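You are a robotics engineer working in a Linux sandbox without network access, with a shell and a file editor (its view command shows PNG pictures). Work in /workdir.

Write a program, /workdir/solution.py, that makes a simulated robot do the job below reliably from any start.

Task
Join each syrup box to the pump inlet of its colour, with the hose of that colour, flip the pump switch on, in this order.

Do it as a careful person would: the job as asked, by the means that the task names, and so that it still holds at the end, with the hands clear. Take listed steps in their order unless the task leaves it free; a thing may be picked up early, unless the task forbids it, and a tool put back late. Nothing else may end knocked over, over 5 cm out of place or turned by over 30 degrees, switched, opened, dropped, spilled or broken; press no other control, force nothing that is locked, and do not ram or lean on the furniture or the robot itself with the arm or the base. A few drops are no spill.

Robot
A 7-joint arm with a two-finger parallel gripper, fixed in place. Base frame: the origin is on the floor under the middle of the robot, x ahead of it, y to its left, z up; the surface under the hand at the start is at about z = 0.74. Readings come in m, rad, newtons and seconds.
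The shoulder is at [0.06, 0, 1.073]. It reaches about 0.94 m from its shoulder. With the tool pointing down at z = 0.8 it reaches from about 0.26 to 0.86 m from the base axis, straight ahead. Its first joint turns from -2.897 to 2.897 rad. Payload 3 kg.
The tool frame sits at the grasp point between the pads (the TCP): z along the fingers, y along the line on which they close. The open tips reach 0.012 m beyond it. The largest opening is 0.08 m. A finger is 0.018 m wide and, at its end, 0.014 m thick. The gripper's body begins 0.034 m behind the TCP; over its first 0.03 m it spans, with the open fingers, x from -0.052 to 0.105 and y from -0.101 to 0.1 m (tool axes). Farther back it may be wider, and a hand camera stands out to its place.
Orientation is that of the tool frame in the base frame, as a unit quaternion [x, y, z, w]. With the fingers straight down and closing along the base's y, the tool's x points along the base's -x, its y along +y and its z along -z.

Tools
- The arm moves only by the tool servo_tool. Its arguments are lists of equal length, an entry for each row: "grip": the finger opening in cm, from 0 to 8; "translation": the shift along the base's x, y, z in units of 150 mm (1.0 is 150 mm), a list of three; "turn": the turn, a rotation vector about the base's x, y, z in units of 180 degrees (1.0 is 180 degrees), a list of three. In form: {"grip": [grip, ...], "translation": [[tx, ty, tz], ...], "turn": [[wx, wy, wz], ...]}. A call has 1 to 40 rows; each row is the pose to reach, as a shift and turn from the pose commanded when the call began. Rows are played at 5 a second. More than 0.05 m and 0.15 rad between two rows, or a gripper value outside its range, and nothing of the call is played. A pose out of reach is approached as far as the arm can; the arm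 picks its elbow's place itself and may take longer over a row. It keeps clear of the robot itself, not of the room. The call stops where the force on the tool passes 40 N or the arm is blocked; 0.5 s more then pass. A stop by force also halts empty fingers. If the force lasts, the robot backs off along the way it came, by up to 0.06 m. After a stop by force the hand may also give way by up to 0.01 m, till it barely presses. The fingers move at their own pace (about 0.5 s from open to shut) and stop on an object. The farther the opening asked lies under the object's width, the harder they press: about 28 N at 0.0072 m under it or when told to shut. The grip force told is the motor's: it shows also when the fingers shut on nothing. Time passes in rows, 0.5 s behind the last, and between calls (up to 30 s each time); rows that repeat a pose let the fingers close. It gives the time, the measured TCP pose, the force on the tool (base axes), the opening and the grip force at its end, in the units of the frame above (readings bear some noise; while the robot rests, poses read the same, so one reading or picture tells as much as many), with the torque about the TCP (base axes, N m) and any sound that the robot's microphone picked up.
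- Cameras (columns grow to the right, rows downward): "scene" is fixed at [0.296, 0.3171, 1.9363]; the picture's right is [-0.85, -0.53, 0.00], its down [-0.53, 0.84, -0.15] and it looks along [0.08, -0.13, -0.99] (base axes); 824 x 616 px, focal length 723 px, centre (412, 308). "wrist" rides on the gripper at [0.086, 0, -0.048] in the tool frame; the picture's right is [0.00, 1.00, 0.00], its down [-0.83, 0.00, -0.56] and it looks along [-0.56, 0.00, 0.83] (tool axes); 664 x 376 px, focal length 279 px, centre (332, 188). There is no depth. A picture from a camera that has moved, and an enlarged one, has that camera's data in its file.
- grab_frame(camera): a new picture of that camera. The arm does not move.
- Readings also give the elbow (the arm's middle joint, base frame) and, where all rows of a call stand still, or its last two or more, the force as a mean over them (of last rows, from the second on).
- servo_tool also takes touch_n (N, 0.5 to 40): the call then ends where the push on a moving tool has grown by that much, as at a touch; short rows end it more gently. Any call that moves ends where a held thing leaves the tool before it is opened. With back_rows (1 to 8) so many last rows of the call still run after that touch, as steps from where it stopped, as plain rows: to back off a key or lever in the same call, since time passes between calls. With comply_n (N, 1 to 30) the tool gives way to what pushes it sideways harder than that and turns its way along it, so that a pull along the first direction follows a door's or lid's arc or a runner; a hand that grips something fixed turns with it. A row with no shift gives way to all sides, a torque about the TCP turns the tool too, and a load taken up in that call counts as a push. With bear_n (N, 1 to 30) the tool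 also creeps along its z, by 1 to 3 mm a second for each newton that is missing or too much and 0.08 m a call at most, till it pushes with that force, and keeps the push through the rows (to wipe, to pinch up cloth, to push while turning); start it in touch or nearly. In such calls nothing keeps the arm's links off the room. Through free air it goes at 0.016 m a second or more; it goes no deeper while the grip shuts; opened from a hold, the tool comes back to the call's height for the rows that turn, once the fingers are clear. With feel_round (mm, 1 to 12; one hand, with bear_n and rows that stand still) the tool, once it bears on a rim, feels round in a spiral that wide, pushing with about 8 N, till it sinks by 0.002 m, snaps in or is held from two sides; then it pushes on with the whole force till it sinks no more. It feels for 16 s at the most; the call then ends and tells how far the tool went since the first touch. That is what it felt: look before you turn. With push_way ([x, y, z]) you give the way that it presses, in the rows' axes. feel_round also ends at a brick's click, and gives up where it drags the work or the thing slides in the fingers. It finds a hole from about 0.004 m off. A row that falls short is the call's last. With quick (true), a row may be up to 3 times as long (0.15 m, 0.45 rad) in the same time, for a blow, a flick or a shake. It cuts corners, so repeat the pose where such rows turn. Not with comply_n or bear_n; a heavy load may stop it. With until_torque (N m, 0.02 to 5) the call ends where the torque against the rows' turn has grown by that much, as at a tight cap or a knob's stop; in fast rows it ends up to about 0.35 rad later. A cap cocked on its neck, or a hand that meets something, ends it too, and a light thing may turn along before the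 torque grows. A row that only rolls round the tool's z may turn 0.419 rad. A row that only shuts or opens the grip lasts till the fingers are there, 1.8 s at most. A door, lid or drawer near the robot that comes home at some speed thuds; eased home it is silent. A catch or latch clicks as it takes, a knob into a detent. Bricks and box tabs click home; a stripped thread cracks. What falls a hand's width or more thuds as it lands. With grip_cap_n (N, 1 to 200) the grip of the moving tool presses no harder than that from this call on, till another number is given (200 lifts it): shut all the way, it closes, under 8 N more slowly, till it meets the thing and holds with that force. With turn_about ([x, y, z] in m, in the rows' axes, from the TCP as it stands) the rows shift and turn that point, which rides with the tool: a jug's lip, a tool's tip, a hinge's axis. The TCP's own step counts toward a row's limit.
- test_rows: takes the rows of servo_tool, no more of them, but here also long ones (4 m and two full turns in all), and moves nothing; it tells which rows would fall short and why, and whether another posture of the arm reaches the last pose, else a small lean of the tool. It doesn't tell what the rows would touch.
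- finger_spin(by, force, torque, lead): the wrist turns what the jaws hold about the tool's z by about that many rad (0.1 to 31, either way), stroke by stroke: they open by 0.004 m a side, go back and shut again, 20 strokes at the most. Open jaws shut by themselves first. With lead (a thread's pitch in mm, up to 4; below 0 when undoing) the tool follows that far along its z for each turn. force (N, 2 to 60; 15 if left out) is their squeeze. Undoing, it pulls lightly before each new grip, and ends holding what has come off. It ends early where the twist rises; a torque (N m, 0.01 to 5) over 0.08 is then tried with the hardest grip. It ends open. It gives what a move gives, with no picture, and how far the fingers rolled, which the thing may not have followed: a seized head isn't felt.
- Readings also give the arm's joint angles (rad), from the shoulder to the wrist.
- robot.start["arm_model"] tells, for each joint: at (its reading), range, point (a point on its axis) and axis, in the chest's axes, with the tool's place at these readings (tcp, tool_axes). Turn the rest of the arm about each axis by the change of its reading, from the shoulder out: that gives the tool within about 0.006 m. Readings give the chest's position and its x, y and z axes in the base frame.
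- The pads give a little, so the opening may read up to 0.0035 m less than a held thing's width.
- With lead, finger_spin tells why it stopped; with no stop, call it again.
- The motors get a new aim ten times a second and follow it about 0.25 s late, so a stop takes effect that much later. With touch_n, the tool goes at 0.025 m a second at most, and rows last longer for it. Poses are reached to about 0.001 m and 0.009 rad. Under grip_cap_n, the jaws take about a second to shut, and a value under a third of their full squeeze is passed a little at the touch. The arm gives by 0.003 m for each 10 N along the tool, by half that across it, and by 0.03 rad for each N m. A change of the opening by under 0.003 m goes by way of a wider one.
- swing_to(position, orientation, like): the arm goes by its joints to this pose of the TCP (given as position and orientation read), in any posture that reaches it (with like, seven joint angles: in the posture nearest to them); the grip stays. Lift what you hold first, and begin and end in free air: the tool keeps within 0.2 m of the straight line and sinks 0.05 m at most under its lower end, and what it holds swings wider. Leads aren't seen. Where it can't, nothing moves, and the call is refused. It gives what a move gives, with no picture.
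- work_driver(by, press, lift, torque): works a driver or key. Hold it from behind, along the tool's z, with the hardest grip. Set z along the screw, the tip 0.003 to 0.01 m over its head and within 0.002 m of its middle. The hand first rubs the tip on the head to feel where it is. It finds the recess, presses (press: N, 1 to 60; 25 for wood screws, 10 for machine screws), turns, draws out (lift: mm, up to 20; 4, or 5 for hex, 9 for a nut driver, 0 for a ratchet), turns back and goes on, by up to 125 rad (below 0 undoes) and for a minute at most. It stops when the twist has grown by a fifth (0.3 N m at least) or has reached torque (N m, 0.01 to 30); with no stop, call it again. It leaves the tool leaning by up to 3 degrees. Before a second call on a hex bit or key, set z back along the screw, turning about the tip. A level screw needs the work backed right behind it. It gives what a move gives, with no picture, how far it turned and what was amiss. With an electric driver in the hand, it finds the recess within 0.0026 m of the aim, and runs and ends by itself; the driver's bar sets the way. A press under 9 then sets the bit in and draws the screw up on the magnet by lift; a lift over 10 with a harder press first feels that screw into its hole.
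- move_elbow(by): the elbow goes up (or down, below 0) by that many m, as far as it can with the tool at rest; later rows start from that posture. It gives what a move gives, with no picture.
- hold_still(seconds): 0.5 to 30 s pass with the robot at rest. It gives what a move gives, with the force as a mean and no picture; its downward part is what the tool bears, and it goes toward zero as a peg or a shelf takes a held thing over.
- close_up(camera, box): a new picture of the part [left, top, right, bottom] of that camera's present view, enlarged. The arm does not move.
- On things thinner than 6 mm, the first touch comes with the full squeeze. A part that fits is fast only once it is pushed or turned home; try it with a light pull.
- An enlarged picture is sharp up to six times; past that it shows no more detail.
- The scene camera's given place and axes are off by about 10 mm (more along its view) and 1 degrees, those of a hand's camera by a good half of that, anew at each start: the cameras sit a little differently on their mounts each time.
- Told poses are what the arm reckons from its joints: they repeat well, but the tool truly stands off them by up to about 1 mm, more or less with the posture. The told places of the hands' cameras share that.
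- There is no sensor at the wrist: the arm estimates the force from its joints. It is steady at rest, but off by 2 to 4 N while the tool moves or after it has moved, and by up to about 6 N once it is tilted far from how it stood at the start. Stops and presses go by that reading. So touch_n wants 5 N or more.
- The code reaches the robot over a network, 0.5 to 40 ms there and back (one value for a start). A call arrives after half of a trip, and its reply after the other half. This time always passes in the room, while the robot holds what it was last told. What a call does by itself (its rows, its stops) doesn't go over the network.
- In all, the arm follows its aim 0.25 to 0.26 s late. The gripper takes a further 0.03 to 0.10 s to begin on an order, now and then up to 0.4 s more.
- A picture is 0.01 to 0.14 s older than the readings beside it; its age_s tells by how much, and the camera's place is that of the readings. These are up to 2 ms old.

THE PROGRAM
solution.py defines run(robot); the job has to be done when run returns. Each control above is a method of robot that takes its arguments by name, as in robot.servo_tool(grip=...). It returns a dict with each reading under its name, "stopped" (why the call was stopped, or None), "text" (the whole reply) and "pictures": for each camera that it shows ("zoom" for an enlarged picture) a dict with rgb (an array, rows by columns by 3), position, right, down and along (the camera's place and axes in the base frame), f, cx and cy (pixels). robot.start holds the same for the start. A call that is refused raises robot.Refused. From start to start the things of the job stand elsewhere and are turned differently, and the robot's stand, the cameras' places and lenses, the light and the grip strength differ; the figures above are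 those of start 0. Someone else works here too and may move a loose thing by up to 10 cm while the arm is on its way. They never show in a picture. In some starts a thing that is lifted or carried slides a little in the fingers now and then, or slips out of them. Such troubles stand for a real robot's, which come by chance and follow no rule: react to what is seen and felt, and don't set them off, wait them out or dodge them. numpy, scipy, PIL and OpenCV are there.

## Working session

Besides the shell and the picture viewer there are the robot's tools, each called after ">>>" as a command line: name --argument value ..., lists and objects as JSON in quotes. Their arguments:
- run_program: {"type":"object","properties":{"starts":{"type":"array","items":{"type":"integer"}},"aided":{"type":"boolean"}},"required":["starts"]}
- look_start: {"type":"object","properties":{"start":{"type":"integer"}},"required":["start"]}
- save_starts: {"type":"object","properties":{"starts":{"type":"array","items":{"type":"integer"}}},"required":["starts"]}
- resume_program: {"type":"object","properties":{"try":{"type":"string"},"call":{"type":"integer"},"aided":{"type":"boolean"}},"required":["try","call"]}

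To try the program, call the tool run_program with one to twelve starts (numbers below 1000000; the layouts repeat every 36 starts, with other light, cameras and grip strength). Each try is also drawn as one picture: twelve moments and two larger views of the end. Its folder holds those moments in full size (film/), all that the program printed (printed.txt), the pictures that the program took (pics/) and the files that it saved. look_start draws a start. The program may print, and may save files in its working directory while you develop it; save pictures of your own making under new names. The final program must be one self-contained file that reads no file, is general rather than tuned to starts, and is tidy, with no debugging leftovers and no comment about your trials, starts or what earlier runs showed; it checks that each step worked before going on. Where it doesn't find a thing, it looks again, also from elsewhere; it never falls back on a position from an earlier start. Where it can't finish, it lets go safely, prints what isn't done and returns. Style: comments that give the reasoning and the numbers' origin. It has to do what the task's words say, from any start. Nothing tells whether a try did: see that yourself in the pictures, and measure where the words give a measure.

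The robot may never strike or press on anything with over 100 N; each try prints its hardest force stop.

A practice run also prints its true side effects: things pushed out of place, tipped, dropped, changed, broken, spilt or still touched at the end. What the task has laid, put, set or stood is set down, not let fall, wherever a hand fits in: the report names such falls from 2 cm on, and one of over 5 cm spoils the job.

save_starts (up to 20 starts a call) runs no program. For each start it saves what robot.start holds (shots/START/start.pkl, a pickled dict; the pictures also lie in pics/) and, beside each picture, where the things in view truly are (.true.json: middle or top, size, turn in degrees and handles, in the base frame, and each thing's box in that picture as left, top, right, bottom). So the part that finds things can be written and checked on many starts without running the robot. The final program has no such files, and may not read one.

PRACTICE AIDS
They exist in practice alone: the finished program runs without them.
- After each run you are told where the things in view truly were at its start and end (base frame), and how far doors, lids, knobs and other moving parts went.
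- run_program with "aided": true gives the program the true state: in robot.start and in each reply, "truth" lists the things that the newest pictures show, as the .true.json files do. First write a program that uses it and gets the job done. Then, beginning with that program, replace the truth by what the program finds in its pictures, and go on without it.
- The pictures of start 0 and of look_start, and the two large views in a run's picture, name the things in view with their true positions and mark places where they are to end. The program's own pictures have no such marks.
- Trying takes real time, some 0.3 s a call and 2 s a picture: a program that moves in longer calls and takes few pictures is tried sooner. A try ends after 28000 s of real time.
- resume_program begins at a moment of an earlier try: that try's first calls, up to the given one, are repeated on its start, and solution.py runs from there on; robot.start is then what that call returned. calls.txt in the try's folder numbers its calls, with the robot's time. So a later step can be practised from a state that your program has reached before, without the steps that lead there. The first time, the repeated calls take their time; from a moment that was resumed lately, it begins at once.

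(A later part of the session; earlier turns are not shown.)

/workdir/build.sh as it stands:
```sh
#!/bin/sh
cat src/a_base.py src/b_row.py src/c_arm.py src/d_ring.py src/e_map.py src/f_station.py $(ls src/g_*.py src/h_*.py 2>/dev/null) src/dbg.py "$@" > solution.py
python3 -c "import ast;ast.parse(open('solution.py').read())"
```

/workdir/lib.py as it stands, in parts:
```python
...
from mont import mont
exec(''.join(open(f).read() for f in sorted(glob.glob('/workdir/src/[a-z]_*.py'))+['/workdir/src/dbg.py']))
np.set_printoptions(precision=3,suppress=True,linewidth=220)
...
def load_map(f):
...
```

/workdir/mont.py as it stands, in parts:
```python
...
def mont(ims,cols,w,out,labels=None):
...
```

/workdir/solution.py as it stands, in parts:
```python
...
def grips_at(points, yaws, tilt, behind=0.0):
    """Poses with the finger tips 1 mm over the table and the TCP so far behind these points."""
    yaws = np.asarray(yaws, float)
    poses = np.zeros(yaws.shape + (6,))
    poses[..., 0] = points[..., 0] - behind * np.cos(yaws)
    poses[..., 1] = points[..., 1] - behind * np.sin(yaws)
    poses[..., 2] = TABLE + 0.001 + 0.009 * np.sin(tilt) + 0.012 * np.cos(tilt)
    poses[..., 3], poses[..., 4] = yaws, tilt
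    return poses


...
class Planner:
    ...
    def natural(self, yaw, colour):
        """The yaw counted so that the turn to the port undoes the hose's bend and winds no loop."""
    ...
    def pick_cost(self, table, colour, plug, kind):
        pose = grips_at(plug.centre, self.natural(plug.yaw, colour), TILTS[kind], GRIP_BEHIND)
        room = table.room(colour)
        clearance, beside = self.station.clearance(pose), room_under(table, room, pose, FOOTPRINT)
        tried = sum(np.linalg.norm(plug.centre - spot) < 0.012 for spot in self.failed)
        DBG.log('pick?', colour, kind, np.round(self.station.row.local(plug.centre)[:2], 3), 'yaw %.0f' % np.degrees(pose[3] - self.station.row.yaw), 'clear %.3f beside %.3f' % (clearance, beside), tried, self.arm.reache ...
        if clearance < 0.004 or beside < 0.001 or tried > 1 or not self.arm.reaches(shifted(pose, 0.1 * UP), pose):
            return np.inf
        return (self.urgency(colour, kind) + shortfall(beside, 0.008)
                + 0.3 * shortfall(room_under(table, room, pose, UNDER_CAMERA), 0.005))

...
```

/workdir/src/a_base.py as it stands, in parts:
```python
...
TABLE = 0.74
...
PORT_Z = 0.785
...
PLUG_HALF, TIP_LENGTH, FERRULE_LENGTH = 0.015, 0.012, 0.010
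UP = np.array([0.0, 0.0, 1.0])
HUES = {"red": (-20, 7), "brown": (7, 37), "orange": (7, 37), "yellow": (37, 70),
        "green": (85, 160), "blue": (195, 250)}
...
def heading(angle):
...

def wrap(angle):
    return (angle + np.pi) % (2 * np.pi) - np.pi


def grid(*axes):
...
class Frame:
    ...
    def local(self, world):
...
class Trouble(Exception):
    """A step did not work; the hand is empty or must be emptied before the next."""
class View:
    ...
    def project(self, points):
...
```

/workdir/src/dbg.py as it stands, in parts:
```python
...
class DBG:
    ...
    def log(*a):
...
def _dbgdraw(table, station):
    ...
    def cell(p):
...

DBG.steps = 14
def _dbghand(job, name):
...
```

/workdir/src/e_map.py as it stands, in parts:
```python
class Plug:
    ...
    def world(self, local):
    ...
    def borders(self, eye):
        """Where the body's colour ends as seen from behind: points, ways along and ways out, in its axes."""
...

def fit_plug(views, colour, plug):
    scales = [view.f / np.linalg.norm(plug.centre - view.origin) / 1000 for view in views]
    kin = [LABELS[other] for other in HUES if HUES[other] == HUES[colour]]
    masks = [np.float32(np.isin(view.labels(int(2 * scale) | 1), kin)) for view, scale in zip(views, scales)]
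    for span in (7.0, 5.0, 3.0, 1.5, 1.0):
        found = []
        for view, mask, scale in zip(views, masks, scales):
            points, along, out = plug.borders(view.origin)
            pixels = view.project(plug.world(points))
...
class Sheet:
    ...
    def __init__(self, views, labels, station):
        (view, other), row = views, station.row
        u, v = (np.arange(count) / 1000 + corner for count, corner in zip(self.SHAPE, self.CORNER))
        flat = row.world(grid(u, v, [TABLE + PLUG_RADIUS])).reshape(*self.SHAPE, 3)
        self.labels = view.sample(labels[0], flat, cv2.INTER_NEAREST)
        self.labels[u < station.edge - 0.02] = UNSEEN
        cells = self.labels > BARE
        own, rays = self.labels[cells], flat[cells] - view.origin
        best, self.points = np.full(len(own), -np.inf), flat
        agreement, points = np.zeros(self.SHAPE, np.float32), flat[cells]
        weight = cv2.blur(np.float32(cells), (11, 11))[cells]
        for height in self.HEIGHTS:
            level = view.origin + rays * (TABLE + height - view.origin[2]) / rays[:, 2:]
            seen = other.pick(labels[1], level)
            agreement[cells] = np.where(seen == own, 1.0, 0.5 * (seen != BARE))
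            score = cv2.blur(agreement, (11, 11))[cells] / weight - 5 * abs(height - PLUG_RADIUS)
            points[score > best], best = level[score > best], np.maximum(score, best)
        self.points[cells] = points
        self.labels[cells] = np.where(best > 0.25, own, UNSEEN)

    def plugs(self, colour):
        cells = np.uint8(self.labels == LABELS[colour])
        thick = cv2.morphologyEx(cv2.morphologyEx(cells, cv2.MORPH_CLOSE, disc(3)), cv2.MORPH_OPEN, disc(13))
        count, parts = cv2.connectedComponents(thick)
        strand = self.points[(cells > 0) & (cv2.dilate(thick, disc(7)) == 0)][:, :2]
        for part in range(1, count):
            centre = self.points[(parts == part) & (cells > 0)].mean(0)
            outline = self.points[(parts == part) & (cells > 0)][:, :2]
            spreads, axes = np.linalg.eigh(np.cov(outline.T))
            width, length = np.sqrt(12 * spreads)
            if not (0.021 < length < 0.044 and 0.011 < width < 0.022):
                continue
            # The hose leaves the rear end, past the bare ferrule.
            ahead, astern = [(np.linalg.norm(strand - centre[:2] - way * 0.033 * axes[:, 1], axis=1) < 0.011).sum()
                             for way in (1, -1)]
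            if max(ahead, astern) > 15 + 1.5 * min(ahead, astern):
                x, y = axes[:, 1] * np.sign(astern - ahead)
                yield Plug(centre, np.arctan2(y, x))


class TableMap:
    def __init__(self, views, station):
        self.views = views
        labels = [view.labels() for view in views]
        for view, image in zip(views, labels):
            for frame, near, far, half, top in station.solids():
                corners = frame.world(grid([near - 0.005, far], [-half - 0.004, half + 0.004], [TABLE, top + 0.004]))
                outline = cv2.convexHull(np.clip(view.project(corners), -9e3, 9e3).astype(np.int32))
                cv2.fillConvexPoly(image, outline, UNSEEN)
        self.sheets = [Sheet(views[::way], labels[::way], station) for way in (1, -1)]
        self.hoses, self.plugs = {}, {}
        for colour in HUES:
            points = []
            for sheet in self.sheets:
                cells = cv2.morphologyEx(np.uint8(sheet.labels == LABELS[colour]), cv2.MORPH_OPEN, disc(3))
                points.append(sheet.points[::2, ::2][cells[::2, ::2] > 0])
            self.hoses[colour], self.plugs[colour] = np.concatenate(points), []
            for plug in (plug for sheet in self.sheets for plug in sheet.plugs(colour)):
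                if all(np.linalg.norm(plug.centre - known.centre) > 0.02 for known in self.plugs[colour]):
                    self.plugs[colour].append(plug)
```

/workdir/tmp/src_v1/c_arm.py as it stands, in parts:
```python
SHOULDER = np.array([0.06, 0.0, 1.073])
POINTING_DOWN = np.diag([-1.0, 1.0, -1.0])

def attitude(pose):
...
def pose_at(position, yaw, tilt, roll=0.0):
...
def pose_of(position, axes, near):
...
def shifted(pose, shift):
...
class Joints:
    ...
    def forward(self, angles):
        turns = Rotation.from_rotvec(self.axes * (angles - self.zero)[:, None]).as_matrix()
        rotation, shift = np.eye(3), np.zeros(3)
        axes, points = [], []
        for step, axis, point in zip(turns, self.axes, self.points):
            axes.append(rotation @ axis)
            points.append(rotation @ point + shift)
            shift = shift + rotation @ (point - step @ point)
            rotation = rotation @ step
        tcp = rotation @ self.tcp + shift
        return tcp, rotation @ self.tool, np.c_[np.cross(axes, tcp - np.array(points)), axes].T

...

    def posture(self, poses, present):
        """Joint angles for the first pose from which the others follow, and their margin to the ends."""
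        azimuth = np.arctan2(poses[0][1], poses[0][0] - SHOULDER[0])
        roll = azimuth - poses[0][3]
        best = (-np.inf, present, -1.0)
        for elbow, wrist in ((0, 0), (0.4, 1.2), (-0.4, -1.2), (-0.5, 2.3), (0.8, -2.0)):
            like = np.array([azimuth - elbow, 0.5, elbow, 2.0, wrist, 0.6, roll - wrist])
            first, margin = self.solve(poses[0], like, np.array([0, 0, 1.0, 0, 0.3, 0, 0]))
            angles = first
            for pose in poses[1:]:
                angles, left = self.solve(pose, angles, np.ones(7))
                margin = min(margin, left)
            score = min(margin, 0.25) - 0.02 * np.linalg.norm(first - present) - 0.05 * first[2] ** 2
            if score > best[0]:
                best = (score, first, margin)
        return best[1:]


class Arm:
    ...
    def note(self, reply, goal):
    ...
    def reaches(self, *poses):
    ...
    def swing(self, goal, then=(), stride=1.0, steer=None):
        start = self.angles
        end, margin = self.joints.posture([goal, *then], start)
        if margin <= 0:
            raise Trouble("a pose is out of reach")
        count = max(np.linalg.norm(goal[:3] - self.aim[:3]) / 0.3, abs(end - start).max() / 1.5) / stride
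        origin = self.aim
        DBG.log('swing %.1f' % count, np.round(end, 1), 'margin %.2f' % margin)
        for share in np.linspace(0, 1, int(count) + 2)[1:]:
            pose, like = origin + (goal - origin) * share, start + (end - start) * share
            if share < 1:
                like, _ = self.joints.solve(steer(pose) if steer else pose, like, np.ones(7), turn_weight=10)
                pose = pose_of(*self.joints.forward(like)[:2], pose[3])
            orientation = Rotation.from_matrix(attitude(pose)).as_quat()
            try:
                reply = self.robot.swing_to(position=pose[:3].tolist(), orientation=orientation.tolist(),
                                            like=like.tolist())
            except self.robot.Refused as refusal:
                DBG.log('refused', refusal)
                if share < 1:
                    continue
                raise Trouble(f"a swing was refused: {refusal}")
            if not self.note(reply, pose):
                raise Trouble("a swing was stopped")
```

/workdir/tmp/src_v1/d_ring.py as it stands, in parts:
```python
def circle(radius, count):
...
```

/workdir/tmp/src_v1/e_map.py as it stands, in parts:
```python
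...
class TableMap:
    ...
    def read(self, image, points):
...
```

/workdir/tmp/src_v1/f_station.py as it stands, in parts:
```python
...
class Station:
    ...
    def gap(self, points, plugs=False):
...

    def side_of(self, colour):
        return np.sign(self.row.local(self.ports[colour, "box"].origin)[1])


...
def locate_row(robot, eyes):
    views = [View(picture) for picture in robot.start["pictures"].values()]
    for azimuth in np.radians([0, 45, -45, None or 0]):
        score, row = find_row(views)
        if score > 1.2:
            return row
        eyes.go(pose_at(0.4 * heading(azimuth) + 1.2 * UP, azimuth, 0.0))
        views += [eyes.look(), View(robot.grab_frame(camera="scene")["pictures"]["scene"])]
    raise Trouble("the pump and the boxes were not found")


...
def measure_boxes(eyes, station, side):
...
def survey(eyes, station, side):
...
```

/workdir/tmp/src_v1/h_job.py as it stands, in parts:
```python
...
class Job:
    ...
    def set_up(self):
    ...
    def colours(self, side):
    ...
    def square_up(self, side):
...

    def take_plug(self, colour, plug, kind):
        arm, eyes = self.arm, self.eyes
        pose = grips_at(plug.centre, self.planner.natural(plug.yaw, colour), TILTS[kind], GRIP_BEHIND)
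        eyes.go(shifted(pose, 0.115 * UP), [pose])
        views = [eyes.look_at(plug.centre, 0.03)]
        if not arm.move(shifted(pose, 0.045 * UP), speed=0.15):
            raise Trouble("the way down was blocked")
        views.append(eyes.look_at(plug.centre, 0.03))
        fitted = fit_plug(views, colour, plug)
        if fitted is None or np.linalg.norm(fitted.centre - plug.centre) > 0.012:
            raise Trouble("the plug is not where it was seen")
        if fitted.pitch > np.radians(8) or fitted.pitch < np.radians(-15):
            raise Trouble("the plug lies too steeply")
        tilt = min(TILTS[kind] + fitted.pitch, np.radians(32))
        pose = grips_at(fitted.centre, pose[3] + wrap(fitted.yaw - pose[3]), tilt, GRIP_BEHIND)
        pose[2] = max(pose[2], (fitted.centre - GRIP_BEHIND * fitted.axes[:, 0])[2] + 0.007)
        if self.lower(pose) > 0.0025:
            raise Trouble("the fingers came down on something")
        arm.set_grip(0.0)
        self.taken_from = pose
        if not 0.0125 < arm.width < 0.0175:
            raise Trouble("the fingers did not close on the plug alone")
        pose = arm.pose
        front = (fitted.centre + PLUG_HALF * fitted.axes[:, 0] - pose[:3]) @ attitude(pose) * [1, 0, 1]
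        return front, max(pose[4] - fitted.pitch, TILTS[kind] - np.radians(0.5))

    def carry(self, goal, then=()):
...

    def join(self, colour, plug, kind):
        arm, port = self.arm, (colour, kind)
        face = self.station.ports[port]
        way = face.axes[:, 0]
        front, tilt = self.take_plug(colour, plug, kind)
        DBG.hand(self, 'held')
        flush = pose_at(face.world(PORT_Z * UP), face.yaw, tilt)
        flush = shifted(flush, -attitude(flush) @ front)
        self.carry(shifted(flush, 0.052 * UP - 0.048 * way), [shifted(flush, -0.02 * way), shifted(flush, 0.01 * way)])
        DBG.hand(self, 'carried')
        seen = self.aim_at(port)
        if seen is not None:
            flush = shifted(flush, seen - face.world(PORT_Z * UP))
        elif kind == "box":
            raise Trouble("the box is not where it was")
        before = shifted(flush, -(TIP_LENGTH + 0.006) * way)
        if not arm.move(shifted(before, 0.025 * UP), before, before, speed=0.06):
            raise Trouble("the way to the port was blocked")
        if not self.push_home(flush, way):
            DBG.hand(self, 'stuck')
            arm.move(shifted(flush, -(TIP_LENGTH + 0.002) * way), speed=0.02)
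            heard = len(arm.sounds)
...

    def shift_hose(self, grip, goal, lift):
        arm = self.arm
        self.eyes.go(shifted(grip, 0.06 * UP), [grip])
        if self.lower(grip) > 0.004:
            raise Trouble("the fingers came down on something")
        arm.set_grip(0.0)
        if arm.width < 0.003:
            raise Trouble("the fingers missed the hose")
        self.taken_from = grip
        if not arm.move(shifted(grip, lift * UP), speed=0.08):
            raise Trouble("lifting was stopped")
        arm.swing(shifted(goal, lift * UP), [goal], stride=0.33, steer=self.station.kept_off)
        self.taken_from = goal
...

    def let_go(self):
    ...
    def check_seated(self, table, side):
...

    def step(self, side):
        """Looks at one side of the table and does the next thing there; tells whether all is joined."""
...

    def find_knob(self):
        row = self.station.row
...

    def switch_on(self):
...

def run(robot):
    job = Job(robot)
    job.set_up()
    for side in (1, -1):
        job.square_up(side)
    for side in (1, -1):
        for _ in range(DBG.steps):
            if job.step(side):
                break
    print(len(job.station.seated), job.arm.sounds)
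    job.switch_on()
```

View /workdir/tmp/m.png

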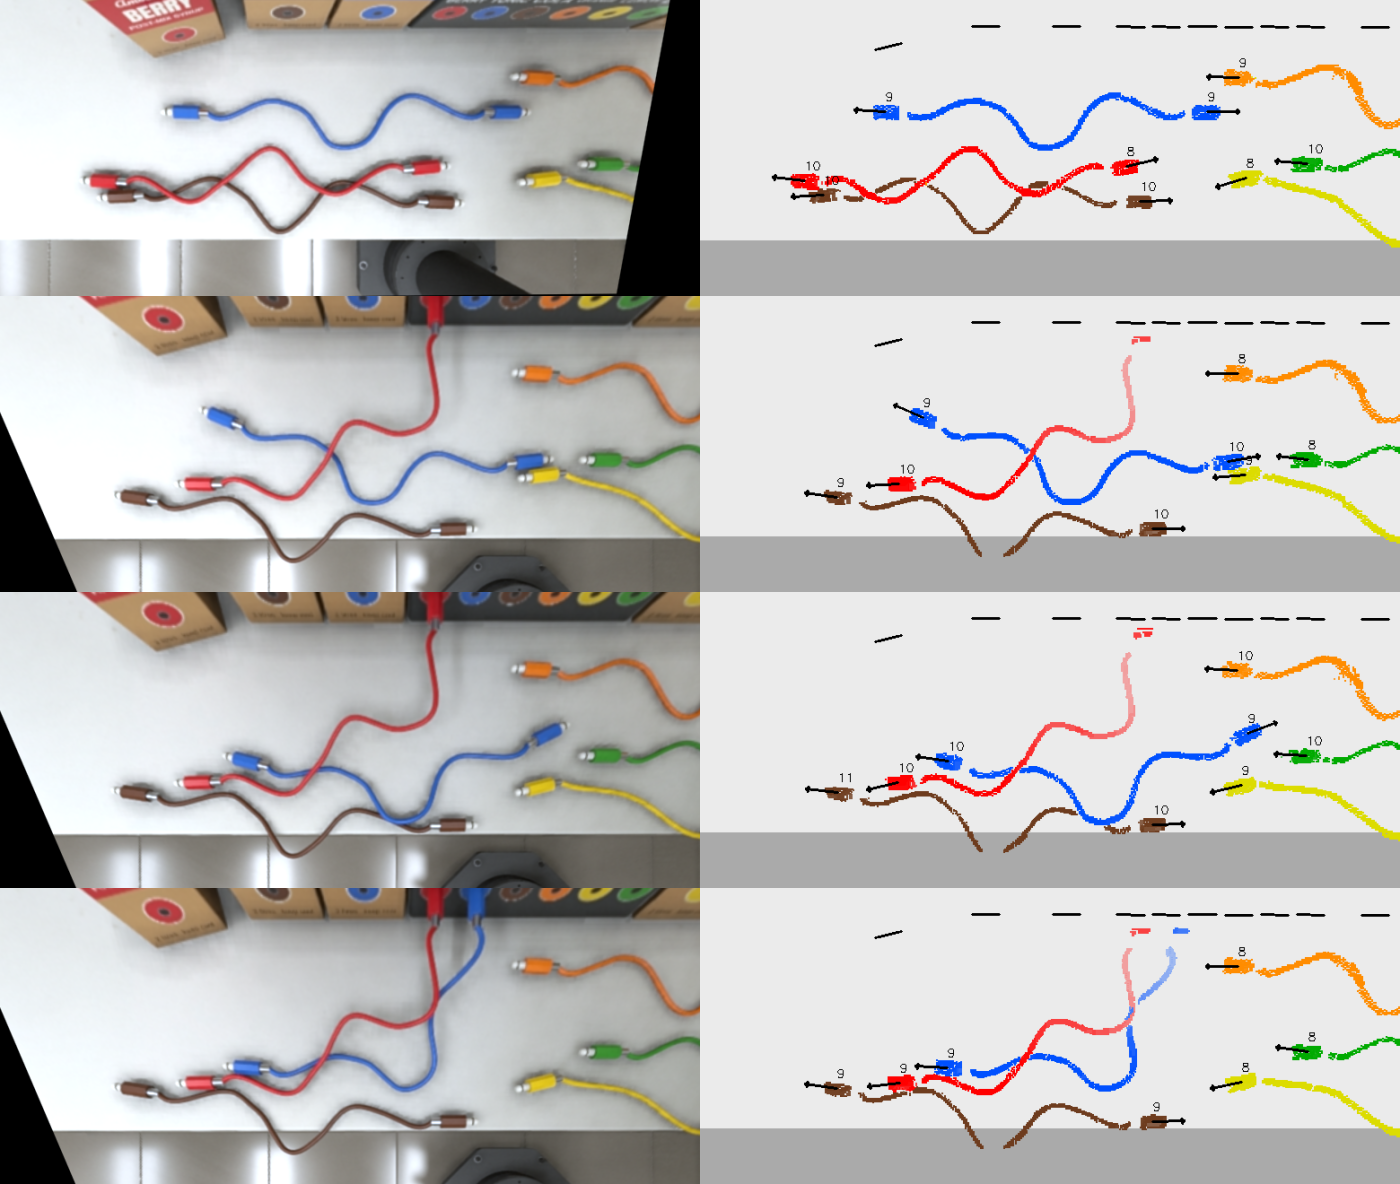

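```bash
cd /workdir && python3 - <<'EOF'
p='src/e_map.py'; s=open(p).read()
s=s.replace("""        (view, other), row = views, station.row
""","""        (view, other), row = views, station.row
        self.row = row
""")
s=s.replace("""            centre = self.points[(parts == part) & (cells > 0)].mean(0)
            outline = self.points[(parts == part) & (cells > 0)][:, :2]
            spreads, axes = np.linalg.eigh(np.cov(outline.T))
""","""            centre = self.points[(parts == part) & (cells > 0)].mean(0)
            spreads, axes = np.linalg.eigh(np.cov(self.row.axes[:2, :2] @ np.argwhere(parts == part).T / 1000))
""")
s=s.replace("""                if all(np.linalg.norm(plug.centre - known.centre) > 0.02 for known in self.plugs[colour]):
                    self.plugs[colour].append(plug)
""","""                known = [other.centre for other in self.plugs[colour]]
                known += [station.ports[port].world([-0.025, 0, PORT_Z]) for port in station.seated]
                if all(np.linalg.norm(plug.centre - centre) > 0.02 for centre in known):
                    self.plugs[colour].append(plug)
        self.others = {colour: cKDTree(np.concatenate([self.hoses[other] for other in HUES if other != colour])[:, :2])
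                       for colour in HUES}

    def room(self, colour, poses, shape):
        \"\"\"How far a flat shape that rides with each pose stays from the hoses of other colours.\"\"\"
        points = shape @ np.swapaxes(Rotation.from_euler("z", poses[..., 3:4]).as_matrix(), -1, -2)
        points = points[..., :2] + poses[..., None, :2]
        return np.minimum(self.others[colour].query(points, distance_upper_bound=0.03)[0].min(-1), 0.03)
""")
open(p,'w').write(s)

p='src/c_arm.py'; s=open(p).read()
s=s.replace("POINTING_DOWN = np","MAST = np.array([-0.167, 0.162])\nPOINTING_DOWN = np")
a=s.index("        tcp = rotation @ self.tcp + shift"); b=s.index("    def posture")
s=s[:a]+'''        return rotation @ self.tcp + shift, rotation @ self.tool, np.array(axes), np.array(points)

    def margins(self, angles, axes, points):
        """How far the joints are from their ends and the elbow from the mast (0.1 m counts as 1 rad)."""
        away = np.r_[points[3, :2] - MAST, 0]
        distance = np.linalg.norm(away)
        rates = np.cross(axes, points[3] - points) @ away / distance * (np.arange(7) < 3)
        return (np.r_[angles - self.low, self.high - angles, 10 * (distance - 0.1)],
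                np.vstack([np.eye(7), -np.eye(7), 10 * rates]))

    def solve(self, pose, like, liking, turn_weight=1e5):
        goal, angles = attitude(pose), like.copy()
        scale = np.array([1e6] * 3 + [turn_weight] * 3)
        for _ in range(50):
            tcp, tool, axes, points = self.forward(angles)
            jacobian = np.c_[np.cross(axes, tcp - points), axes].T
            error = np.r_[pose[:3] - tcp, Rotation.from_matrix(goal @ tool.T).as_rotvec()]
            margins, rates = self.margins(angles, axes, points)
            lacking, rates = 0.28 - margins[margins < 0.28], rates[margins < 0.28]
            step = np.linalg.solve(jacobian.T * scale @ jacobian + 30 * rates.T @ rates + np.diag(liking + 0.5),
                                   jacobian.T * scale @ error + 30 * rates.T @ lacking - liking * (angles - like))
            angles = angles + step * min(1, 0.4 / abs(step).max())
            if abs(step).max() < 2e-3:
                break
        if np.linalg.norm(error[:3]) > 0.002 or turn_weight * error[3:] @ error[3:] > 40:
            return angles, -1.0
        return angles, margins.min()

'''+s[b:]
a=s.index("        for share in np.linspace(0, 1, int(count) + 2)[1:]:")
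s=s[:a]+'''        for share in np.linspace(0, 1, int(count) + 2)[1:-1]:
            pose, like = origin + (goal - origin) * share, start + (end - start) * share
            like, _ = self.joints.solve(steer(pose) if steer else pose, like, np.ones(7), turn_weight=10)
            self.swing_once(pose_of(*self.joints.forward(like)[:2], pose[3]), like=like.tolist())
        if not (self.swing_once(goal, like=end.tolist()) or self.swing_once(goal)):
            raise Trouble("the arm found no way")

    def swing_once(self, pose, **posture):
        try:
            reply = self.robot.swing_to(position=pose[:3].tolist(), **posture,
                                        orientation=Rotation.from_matrix(attitude(pose)).as_quat().tolist())
        except self.robot.Refused as refusal:
            DBG.log('refused', refusal, np.round(posture.get('like', 0), 2))
            return False
        if not self.note(reply, pose):
            raise Trouble("a swing was stopped")
        return True


'''
open(p,'w').write(s)
p='src/f_station.py'; s=open(p).read()
s=s.replace("np.radians([0, 45, -45, None or 0])","np.radians([0, 45, -45, 0])")
open(p,'w').write(s)
EOF
cat > src/g_plan.py <<'EOF'
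TILTS = {"inlet": np.radians(20), "box": np.radians(29)}
GRIP_BEHIND = 0.0125
OPENING = 0.026
FOOTPRINT = grid(np.linspace(-0.004, 0.014, 4), [-0.026, -0.02, -0.014, 0, 0.014, 0.02, 0.026], [0.0])
OVER_PLUG = grid(np.linspace(-0.015, 0.035, 6), [0.0], [0.0])
UNDER_CAMERA = grid([-0.125, -0.11, -0.095], [-0.012, 0, 0.012], [0.0])


def grips_at(points, yaws, tilt, behind=0.0):
    """Poses with the finger tips 1 mm over the table and the TCP so far behind these points."""
    yaws = np.asarray(yaws, float)
    poses = np.zeros(yaws.shape + (6,))
    poses[..., 0] = points[..., 0] - behind * np.cos(yaws)
    poses[..., 1] = points[..., 1] - behind * np.sin(yaws)
    poses[..., 2] = TABLE + 0.001 + 0.009 * np.sin(tilt) + 0.012 * np.cos(tilt)
    poses[..., 3], poses[..., 4] = yaws, tilt
    return poses


def facing(poses):
    return poses[..., 3] - np.arctan2(poses[..., 1], poses[..., 0] - SHOULDER[0])


def shortfall(value, wanted):
    return np.maximum(1 - value / wanted, 0)


class End:
    """A free end of a hose and the port that it belongs in; its plug may be a guess."""

    def __init__(self, colour, kind, plug, root, seen):
        self.colour, self.kind, self.plug, self.root, self.seen = colour, kind, plug, root, seen
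        self.port = (colour, kind)


class Planner:
    def __init__(self, arm, station):
        self.arm, self.station = arm, station
        self.setbacks, self.failed = dict.fromkeys(HUES, 0), []
        self.random = np.random.default_rng(0)

    def pick_poses(self, end, centres, yaws, tilt=None):
        station = self.station
        outward = station.side_of(end.colour) * (1 if end.kind == "box" else -1)
        middle = station.row.yaw + outward * np.radians(40)
        poses = grips_at(centres, middle + wrap(yaws - middle), tilt or TILTS[end.kind], GRIP_BEHIND)
        poses[..., 3] += np.clip(np.radians(-112) - facing(poses), 0, np.radians(14))
        return poses

    def urgency(self, end):
        station = self.station
        cost = 0.5 * self.setbacks[end.colour]
        if station.anchor(end.colour):
            return cost + 5 * abs(station.row.local(station.ports[end.port].origin)[1])
        return cost + 10 * (station.row.local((end.plug.centre + end.root) / 2)[0] - station.edge) + 1.5 * (end.kind == "box")

    def ends(self, table, colour):
        station, points = self.station, table.hoses[colour]
        anchor = station.anchor(colour)
        if anchor:
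            roots = {"box" if anchor == "inlet" else "inlet": station.ports[colour, anchor].world([-0.05, 0, TABLE])}
        elif len(points):
            order = np.argsort(station.side_of(colour) * station.row.local(points)[:, 1])
            roots = {"box": points[order[:30]].mean(0), "inlet": points[order[-30:]].mean(0)}
        if len(points) < 100:
            return
        for kind, root in roots.items():
            distances = np.linalg.norm((points - root)[:, :2], axis=1)
            plugs = [plug for plug in table.plugs[colour]
                     if anchor or np.linalg.norm(plug.centre - root) > 0.5 * distances.max()]
            if plugs:
                yield End(colour, kind, max(plugs, key=lambda plug: np.linalg.norm(plug.centre - root)), root, True)
                continue
            last = points[np.argsort(distances)[-30:]].mean(0)
            yaw = np.arctan2(*(last - root)[1::-1])
            if station.row.local(last)[0] < station.edge + 0.01:
                last = last + max(0.33 - distances.max(), 0) * heading(yaw)
            yield End(colour, kind, Plug(last, yaw), root, False)

    def tries_at(self, point):
        return sum(np.linalg.norm(point[:2] - spot[:2]) < 0.012 for spot in self.failed)

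    def pick_cost(self, table, end):
        if not end.seen:
            return np.inf
        station, plug = self.station, end.plug
        pose = self.pick_poses(end, plug.centre, plug.yaw)
        clearance, beside = station.clearance(pose), table.room(end.colour, pose, np.r_[FOOTPRINT, OVER_PLUG])
        inside = station.row.local(plug.centre)[0] - station.edge
        DBG.log('pick?', end.port, np.round(station.row.local(plug.centre) * 1e3), 'yaw %.0f facing %.0f' % (np.degrees(pose[3] - station.row.yaw), np.degrees(facing(pose))), 'clear %.3f beside %.3f' % (clearance, beside), self.tries_at(plug.centre), self.arm.reaches(shifted(pose, 0.1 * UP), pose))
        if (clearance < 0.004 or beside < 0.003 or inside < -0.005 or self.tries_at(plug.centre) > 1
                or not self.arm.reaches(shifted(pose, 0.1 * UP), pose)):
            return np.inf
        return (self.urgency(end) + shortfall(beside, 0.008)
                + 0.3 * shortfall(table.room(end.colour, pose, UNDER_CAMERA), 0.005))

    def hose_grips(self, table, end):
        station, points = self.station, table.hoses[end.colour]
        tree, poses, costs = cKDTree(points[:, :2]), [], []
        for seed in points[np.unique(np.round(points[:, :2] / 0.008), axis=0, return_index=True)[1]]:
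            middle = points[tree.query_ball_point(seed[:2], 0.008)].mean(0)
            piece = points[tree.query_ball_point(middle[:2], 0.018)]
            if len(piece) < 20:
                continue
            spreads, axes = np.linalg.eigh(np.cov(piece[:, :2].T))
            width, length = np.sqrt(12 * abs(spreads))
            if width > 0.014 or length < 0.026:
                continue
            along = np.arctan2(*axes[::-1, 1]) - station.row.yaw
            for way, skew, tilt in grid([-1, 0, 1], np.radians([-20, 0, 20]), np.radians([0, 25])):
                yaw = wrap(along) + way * np.pi + skew
                if abs(yaw) < np.radians(115):
                    pose = grips_at(middle, station.row.yaw + yaw, tilt, 0.007 * tilt)
                    pose[2] = max(pose[2], middle[2] - 0.002)
                    poses.append(pose)
                    costs.append(60 * width + 30 * (middle[2] - TABLE) + abs(skew) + 0.5 * tilt + 0.05 * abs(yaw)
                                 + 10 * np.linalg.norm(middle - end.plug.centre) + self.tries_at(middle))
        if not poses:
            return []
        poses, costs = np.array(poses), np.array(costs)
        beside = table.room(end.colour, poses, FOOTPRINT - [0.005, 0, 0])
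        costs += shortfall(beside, 0.008) + 3 * (beside < 0.003) + 3 * (facing(poses) < np.radians(-120))
        costs += shortfall(station.row.local(poses[:, :3])[:, 0] - station.edge, 0.015)
        costs[station.clearance(poses) < 0.006] = np.inf
        return [(costs[k], poses[k]) for k in np.argsort(costs)[:50] if costs[k] < np.inf]

    def places(self, table, end):
        """Where the plug could lie free, by how much the hose turns on the way, and what that costs."""
        station, row, plug = self.station, self.station.row, end.plug
        anchor = station.anchor(end.colour)
        u, v, bend = grid(np.arange(station.edge + 0.02, -0.05, 0.01),
                          row.local(plug.centre)[1] + np.arange(-0.24, 0.25, 0.02), np.radians([-15, 0, 15, 30, -30])).T
        centres = row.world(np.c_[u, v, np.full(len(u), plug.centre[2])])
        before, after = (plug.centre - end.root)[:2], (centres - end.root)[:, :2]
        turns = wrap(np.arctan2(*after.T[::-1]) - np.arctan2(*before[::-1])) + bend
        stretch = np.linalg.norm(after, axis=1) - np.linalg.norm(before)
        moved = np.linalg.norm(centres - plug.centre, axis=1)
        picks = self.pick_poses(end, centres, plug.yaw + turns - 0.5 * bend)
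        radius = np.linalg.norm(picks[:, :2] - SHOULDER[:2], axis=1)
        costs = (3 * shortfall(station.clearance(picks), 0.03)
                 + 2.5 * shortfall(table.room(end.colour, picks, np.r_[FOOTPRINT, OVER_PLUG]), 0.02)
                 + 2 * shortfall(u - station.edge, 0.055)
                 + 30 * np.maximum(abs(radius - 0.53) - 0.21, 0)
                 + 3 * np.maximum(np.radians(-115) - facing(picks), 0)
                 + 1.2 * abs(bend) + 10 * np.maximum(-stretch, 0) + (25 if anchor else 0) * np.maximum(stretch, 0)
                 + 3 * moved + 2 * (moved < 0.02)
                 + 0.1 * self.setbacks[end.colour] * self.random.standard_normal(len(u)))
        if not anchor:
            # A hose keeps its waves when it is drawn along, so all of it must find room on the table.
            body = (table.hoses[end.colour][::25] - plug.centre) * [1, 1, 0]
            spins = Rotation.from_euler("z", (turns - 0.5 * bend)[:, None]).as_matrix()
            body = body @ np.swapaxes(spins, 1, 2) + centres[:, None]
            costs += 1.5 * shortfall(row.local(body)[..., 0].min(1) - station.edge, 0.03)
            costs += 0.5 * shortfall(station.gap(body).min(1), 0.02)
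        best = np.argsort(costs)[:150]
        return costs[best], centres[best], turns[best]

    def shift(self, table, end):
        """The cost of laying a plug free, the grip on its hose and the pose to take that to."""
        station, row, plug = self.station, self.station.row, end.plug
        costs, centres, turns = self.places(table, end)
        plans = []
        for cost, grip in self.hose_grips(table, end):
            goals = np.tile(grip, (len(turns), 1))
            goals[:, :2] = (centres + Rotation.from_euler("z", turns[:, None]).apply(grip[:3] - plug.centre))[:, :2]
            goals[:, 3] += turns
            total = cost + costs + 0.7 * shortfall(table.room(end.colour, goals, FOOTPRINT), 0.005)
            total += shortfall(row.local(goals[:, :3])[:, 0] - station.edge, 0.02)
            total[station.clearance(goals) < 0.008] = np.inf
            plans += [(total[k], grip, goals[k], k) for k in np.argsort(total)[:2] if total[k] < np.inf]
        for cost, grip, goal, k in sorted(plans, key=lambda plan: plan[0])[:40]:
            if self.arm.reaches(shifted(grip, 0.08 * UP), grip) and self.arm.reaches(goal):
                DBG.shift(station, end, cost, costs[k], centres[k], turns[k], grip, goal)
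                return cost + self.urgency(end), grip, goal
        return np.inf, None, None


EOF
python3 - <<'EOF'
p='/workdir/src/f_station.py'; s=open(p).read()
s=s.replace("""    def side_of(self, colour):""","""    def anchor(self, colour):
        return next((kind for kind in ("inlet", "box") if (colour, kind) in self.seated), None)

    def side_of(self, colour):""")
open(p,'w').write(s)
p='/workdir/src/dbg.py'; s=open(p).read()
s+='''
def _dbgshift(st, end, cost, pc, centre, t, grip, goal):
    row = st.row; L = lambda p: np.round(row.local(p[:3])[:2] * 1e3)
    DBG.log('shift?', end.port, 'seen' if end.seen else 'GUESS', 'cost %.1f (%.1f)' % (cost, pc), 'plug', L(end.plug.centre), '%.0f' % np.degrees(end.plug.yaw - row.yaw), 'to', L(centre), 'turn %.0f' % np.degrees(t), 'grip', L(grip), np.round(np.degrees([grip[3] - row.yaw, grip[4]])))
    if hasattr(DBG, 'pair'):
        im = DBG.pair[0]
        cv2.arrowedLine(im, DBG.cell(grip[:3]), DBG.cell(goal[:3]), (255, 0, 255), 1); cv2.circle(im, DBG.cell(grip[:3]), 5, (255, 0, 255), 1)
        cv2.arrowedLine(im, DBG.cell(centre), DBG.cell(centre + 0.03 * heading(end.plug.yaw + t)), (255, 255, 0), 2)
        cv2.imwrite(DBG.last, np.hstack(DBG.pair))
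DBG.shift = _dbgshift
'''
open(p,'w').write(s)
EOF
cat > t_plan.py <<'EOF'
from lib import *
from lib import _dbgdraw
class R: start=pickle.load(open('shots/33/start.pkl','rb'))
arm=Arm(R); ims=[]
for f in sys.argv[1:]:
    views,st=load_map(f); T=TableMap(views,st); P=Planner(arm,st); DBG.pair=_dbgdraw(T,st); DBG.last='tmp/x.png'
    side=np.sign(np.mean([st.row.local(w.origin)[1] for w in views])); print(f)
    for c in HUES:
        if st.side_of(c)==side and not all((c,k) in st.seated for k in TILTS):
            for e in P.ends(T,c):
                t=time.time(); pc=P.pick_cost(T,e)
                if pc==np.inf: P.shift(T,e)
                print('   %.2f %.2fs'%(pc,time.time()-t))
    ims.append(np.hstack(DBG.pair))
mont(ims,1,1400,'tmp/m.png')
EOF
python3 t_plan.py runs/014_start33/d000_map.pkl runs/014_start33/d004_map.pkl runs/014_start33/d017_map.pkl | sed 's/  */ /g'
```

```text
runs/014_start33/d000_map.pkl
pick? ('red', 'box') [-171. 464. 750.] yaw 86 facing 18 clear 0.034 beside 0.000 0 True
shift? ('red', 'box') seen cost 4.0 (2.0) plug [-171. 464.] 86 to [-159. 504.] turn -2 grip [-152. 308.] [-47. 0.]
 inf 0.56s
pick? ('red', 'inlet') [-156. 105. 748.] yaw -71 facing -121 clear 0.060 beside 0.009 0 True
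 1.03 0.06s
pick? ('brown', 'box') [-189. 447. 749.] yaw 95 facing 27 clear 0.045 beside 0.000 0 True
shift? ('brown', 'box') seen cost 4.8 (2.9) plug [-189. 447.] 95 to [-179. 527.] turn 14 grip [-193. 303.] [42. 0.]
 inf 0.63s
pick? ('brown', 'inlet') [-194. 89. 750.] yaw -80 facing -132 clear 0.094 beside 0.005 0 True
 0.90 0.06s
pick? ('blue', 'box') [-95. 373. 749.] yaw 88 facing 29 clear -0.022 beside 0.030 0 True
shift? ('blue', 'box') seen cost 3.9 (2.3) plug [-95. 373.] 88 to [-119. 353.] turn -26 grip [-101. 341.] [65. 25.]
 inf 0.63s
pick? ('blue', 'inlet') [-95. 15. 749.] yaw -75 facing -112 clear -0.003 beside 0.022 0 True
shift? ('blue', 'inlet') seen cost 2.0 (0.4) plug [-95. 15.] -89 to [-129. 15.] turn 10 grip [-99. 48.] [-65. 25.]
 inf 0.59s
runs/014_start33/d004_map.pkl
pick? ('red', 'box') [-177. 367. 749.] yaw 88 facing 24 clear 0.058 beside 0.000 0 True
shift? ('red', 'box') seen cost 2.5 (0.8) plug [-177. 367.] 88 to [-149. 387.] turn -6 grip [-182. 252.] [-52. 0.]
 inf 0.56s
pick? ('brown', 'box') [-196. 430. 750.] yaw 90 facing 22 clear 0.060 beside 0.029 0 True
 2.22 0.05s
pick? ('brown', 'inlet') [-192. 75. 749.] yaw -76 facing -127 clear 0.049 beside 0.030 0 True
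 0.44 0.05s
pick? ('blue', 'box') [-95. 374. 750.] yaw 86 facing 27 clear -0.020 beside 0.030 0 True
shift? ('blue', 'box') seen cost 3.0 (1.4) plug [-95. 374.] 86 to [-129. 294.] turn -8 grip [-103. 336.] [70. 25.]
 inf 0.61s
pick? ('blue', 'inlet') [-95. 15. 747.] yaw -76 facing -113 clear -0.003 beside 0.023 0 True
shift? ('blue', 'inlet') seen cost 3.2 (1.5) plug [-95. 15.] -90 to [-119. -5.] turn -4 grip [-100. 63.] [63. 25.]
 inf 0.66s
runs/014_start33/d017_map.pkl
pick? ('red', 'box') [-187. 358. 749.] yaw 90 facing 26 clear 0.069 beside 0.001 0 True
shift? ('red', 'box') seen cost 3.1 (0.2) plug [-187. 358.] 90 to [-149. 378.] turn -8 grip [-135. 204.] [-14. 0.]
 inf 0.62s
pick? ('brown', 'box') [-194. 430. 749.] yaw 83 facing 15 clear 0.063 beside 0.030 0 True
 1.78 0.04s
pick? ('brown', 'inlet') [-230. 75. 749.] yaw -76 facing -131 clear 0.087 beside 0.020 0 True
 0.27 0.06s
pick? ('blue', 'box') [-170. 305. 749.] yaw 83 facing 21 clear 0.072 beside 0.000 0 True
shift? ('blue', 'box') seen cost 2.4 (0.6) plug [-170. 305.] 83 to [-129. 305.] turn -23 grip [-159. 186.] [76. 0.]
 inf 0.64s/workdir/t_plan.py:13: DeprecationWarning: Conversion of an array with ndim > 0 to a scalar is deprecated, and will error in future. Ensure you extract a single element from your array before performing this operation. (Deprecated NumPy 1.25.)
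  print('   %.2f %.2fs'%(pc,time.time()-t))
```

View /workdir/tmp/m.png

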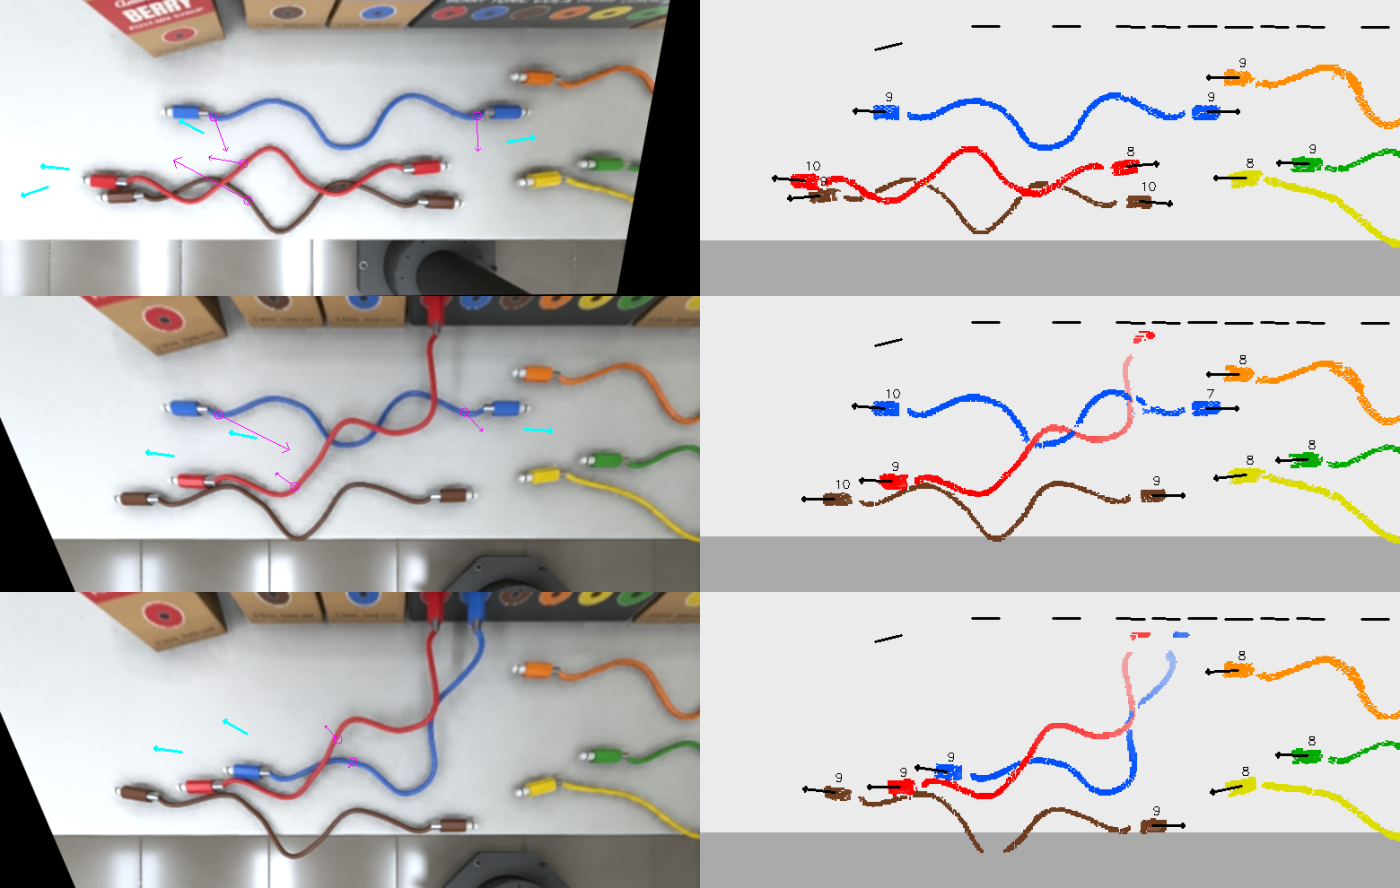

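```bash
cd /workdir && python3 - <<'EOF'
p='src/e_map.py'; s=open(p).read()
s=s.replace('''        points = shape @ np.swapaxes(Rotation.from_euler("z", poses[..., 3:4]).as_matrix(), -1, -2)
        points = points[..., :2] + poses[..., None, :2]
''','''        points = (spun(shape, poses[..., 3]) + poses[..., None, :3])[..., :2]
''')
open(p,'w').write(s)
p='src/a_base.py'; s=open(p).read()
s=s.replace('''def wrap(angle):''','''def spun(points, yaws):
    """The points turned about the upright axis, once for each of the yaws."""
    cos, sin = np.cos(yaws)[..., None], np.sin(yaws)[..., None]
    x, y, z = np.atleast_2d(points).T
    return np.stack([cos * x - sin * y, sin * x + cos * y, z + 0 * cos], -1)


def wrap(angle):''')
open(p,'w').write(s)
p='src/g_plan.py'; s=open(p).read()
s=s.replace('''            body = (table.hoses[end.colour][::25] - plug.centre) * [1, 1, 0]
            spins = Rotation.from_euler("z", (turns - 0.5 * bend)[:, None]).as_matrix()
            body = body @ np.swapaxes(spins, 1, 2) + centres[:, None]
''','''            body = spun(table.hoses[end.colour][::25] - plug.centre, turns - 0.5 * bend) + centres[:, None]
''')
s=s.replace('''(centres + Rotation.from_euler("z", turns[:, None]).apply(grip[:3] - plug.centre))[:, :2]''','''(centres + spun(grip[:3] - plug.centre, turns)[:, 0])[:, :2]''')
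open(p,'w').write(s)

p='src/h_job.py'; s=open(p).read()
s=s.replace('''    def take_plug(self, colour, plug, kind):
        arm, eyes = self.arm, self.eyes
        pose = grips_at(plug.centre, self.planner.natural(plug.yaw, colour), TILTS[kind], GRIP_BEHIND)
''','''    def take_plug(self, end):
        arm, eyes, plug = self.arm, self.eyes, end.plug
        pose = self.planner.pick_poses(end, plug.centre, plug.yaw)
''')
s=s.replace("fit_plug(views, colour, plug)","fit_plug(views, end.colour, plug)\n        DBG.fit(views, plug, fitted)")
s=s.replace('''        tilt = min(TILTS[kind] + fitted.pitch, np.radians(32))
        pose = grips_at(fitted.centre, pose[3] + wrap(fitted.yaw - pose[3]), tilt, GRIP_BEHIND)
''','''        pose = self.planner.pick_poses(end, fitted.centre, fitted.yaw, min(pose[4] + fitted.pitch, np.radians(32)))
''')
s=s.replace('''        front = (fitted.centre + PLUG_HALF * fitted.axes[:, 0] - pose[:3]) @ attitude(pose) * [1, 0, 1]
        return front, max(pose[4] - fitted.pitch, TILTS[kind] - np.radians(0.5))
''','''        # The closing fingers turn the plug into line with themselves.
        front = (fitted.world([PLUG_HALF, 0, 0]) - pose[:3]) @ attitude(pose_at(pose[:3], fitted.yaw, pose[4]))
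        return front * [1, 0, 1], max(pose[4] - fitted.pitch, TILTS[end.kind] - np.radians(0.5))
''')
s=s.replace('''    def join(self, colour, plug, kind):
        arm, port = self.arm, (colour, kind)
''','''    def join(self, end):
        arm, port = self.arm, end.port
''')
s=s.replace("self.take_plug(colour, plug, kind)","self.take_plug(end)").replace('elif kind == "box":','elif end.kind == "box":')
s=s.replace("def shift_hose(self, grip, goal, lift):\n        arm = self.arm","def shift_hose(self, grip, goal):\n        arm, lift = self.arm, 0.05")
s=s.replace('''        self.taken_from = pose
''','''        inward = max(self.station.edge + 0.07 - self.station.row.local(pose[:3])[0], 0)
        self.taken_from = shifted(pose, inward * self.station.row.axes[:, 0])
''')
a=s.index("    def step(self, side):"); b=s.index("    def find_knob")
s=s[:a]+'''    def free_ends(self, side):
        return {colour: sum((colour, kind) not in self.station.seated for kind in TILTS)
                for colour in self.colours(side)}

    def work(self, side, fewest, may_shift=True):
        """Joins the hoses of one side until none has so many free ends any more."""
        planner = self.planner
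        for _ in range(DBG.steps):
            if max(self.free_ends(side).values()) < fewest:
                return
            table = survey(self.eyes, self.station, side)
            self.check_seated(table, side)
            free = self.free_ends(side)
            ends = [end for colour in free if free[colour] == max(free.values()) for end in planner.ends(table, colour)]
            if not ends:
                return
            costs = [planner.pick_cost(table, end) for end in ends]
            if not may_shift and min(costs) > 2.5:
                return
            plans = [(cost, None, None) for cost in costs]
            if min(costs) == np.inf:
                plans = [planner.shift(table, end) for end in ends]
            (cost, grip, goal), end = min(zip(plans, ends), key=lambda choice: choice[0][0])
            if cost == np.inf:
                return
            planner.setbacks[end.colour] += 1
            try:
                if grip is None:
                    DBG.log('JOIN', end.port)
                    planner.failed.append(end.plug.centre)
                    self.join(end)
                    planner.setbacks[end.colour] = 0
                else:
                    DBG.log('SHIFT', end.port)
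                    planner.failed.append(grip[:3])
                    self.shift_hose(grip, goal)
            except Trouble as trouble:
                DBG.log('TROUBLE', trouble)
                self.let_go()
                if "box" in str(trouble):
                    measure_boxes(self.eyes, self.station, side)
                    self.square_up(side)

'''+s[b:]
a=s.index("def run(robot):")
s=s[:a]+'''def run(robot):
    job = Job(robot)
    job.set_up()
    for side in (1, -1):
        job.square_up(side)
    job.work(1, 2, may_shift=False)
    for side, fewest in ((-1, 2), (1, 2), (1, 1), (-1, 1)):
        job.work(side, fewest)
    for side in (-1, 1):
        job.check_seated(survey(job.eyes, job.station, side), side)
    print(len(job.station.seated), job.arm.sounds)
    job.switch_on()


'''
open(p,'w').write(s)
p='src/dbg.py'; s=open(p).read()
s=s.replace("DBG.steps = 14","DBG.steps = 9")
s+='''
def _dbgfit(views, plug, fitted):
    ims = []
    for v in views:
        im = np.clip(v.image[..., ::-1] * 200, 0, 255).astype(np.uint8).copy()
        p = fitted or plug
        for q in v.project(p.world(p.borders(v.origin)[0])): cv2.circle(im, (int(q[0]), int(q[1])), 1, (0, 255, 0) if fitted else (255, 0, 255), -1)
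        ims.append(im[:, 144:520])
    cv2.imwrite('f%03d.jpg' % DBG.n, np.hstack(ims)); DBG.n += 1
DBG.fit = _dbgfit
'''
open(p,'w').write(s)
EOF
./build.sh && python3 t_plan.py runs/014_start33/d004_map.pkl 2>&1 | sed 's/  */ /g' | head -5
```

```text
runs/014_start33/d004_map.pkl
pick? ('red', 'box') [-177. 367. 749.] yaw 88 facing 24 clear 0.058 beside 0.000 0 True
shift? ('red', 'box') seen cost 2.5 (0.8) plug [-177. 367.] 88 to [-149. 387.] turn -6 grip [-182. 252.] [-52. 0.]
 inf 0.90s
pick? ('brown', 'box') [-196. 430. 750.] yaw 90 facing 22 clear 0.060 beside 0.029 0 True
```

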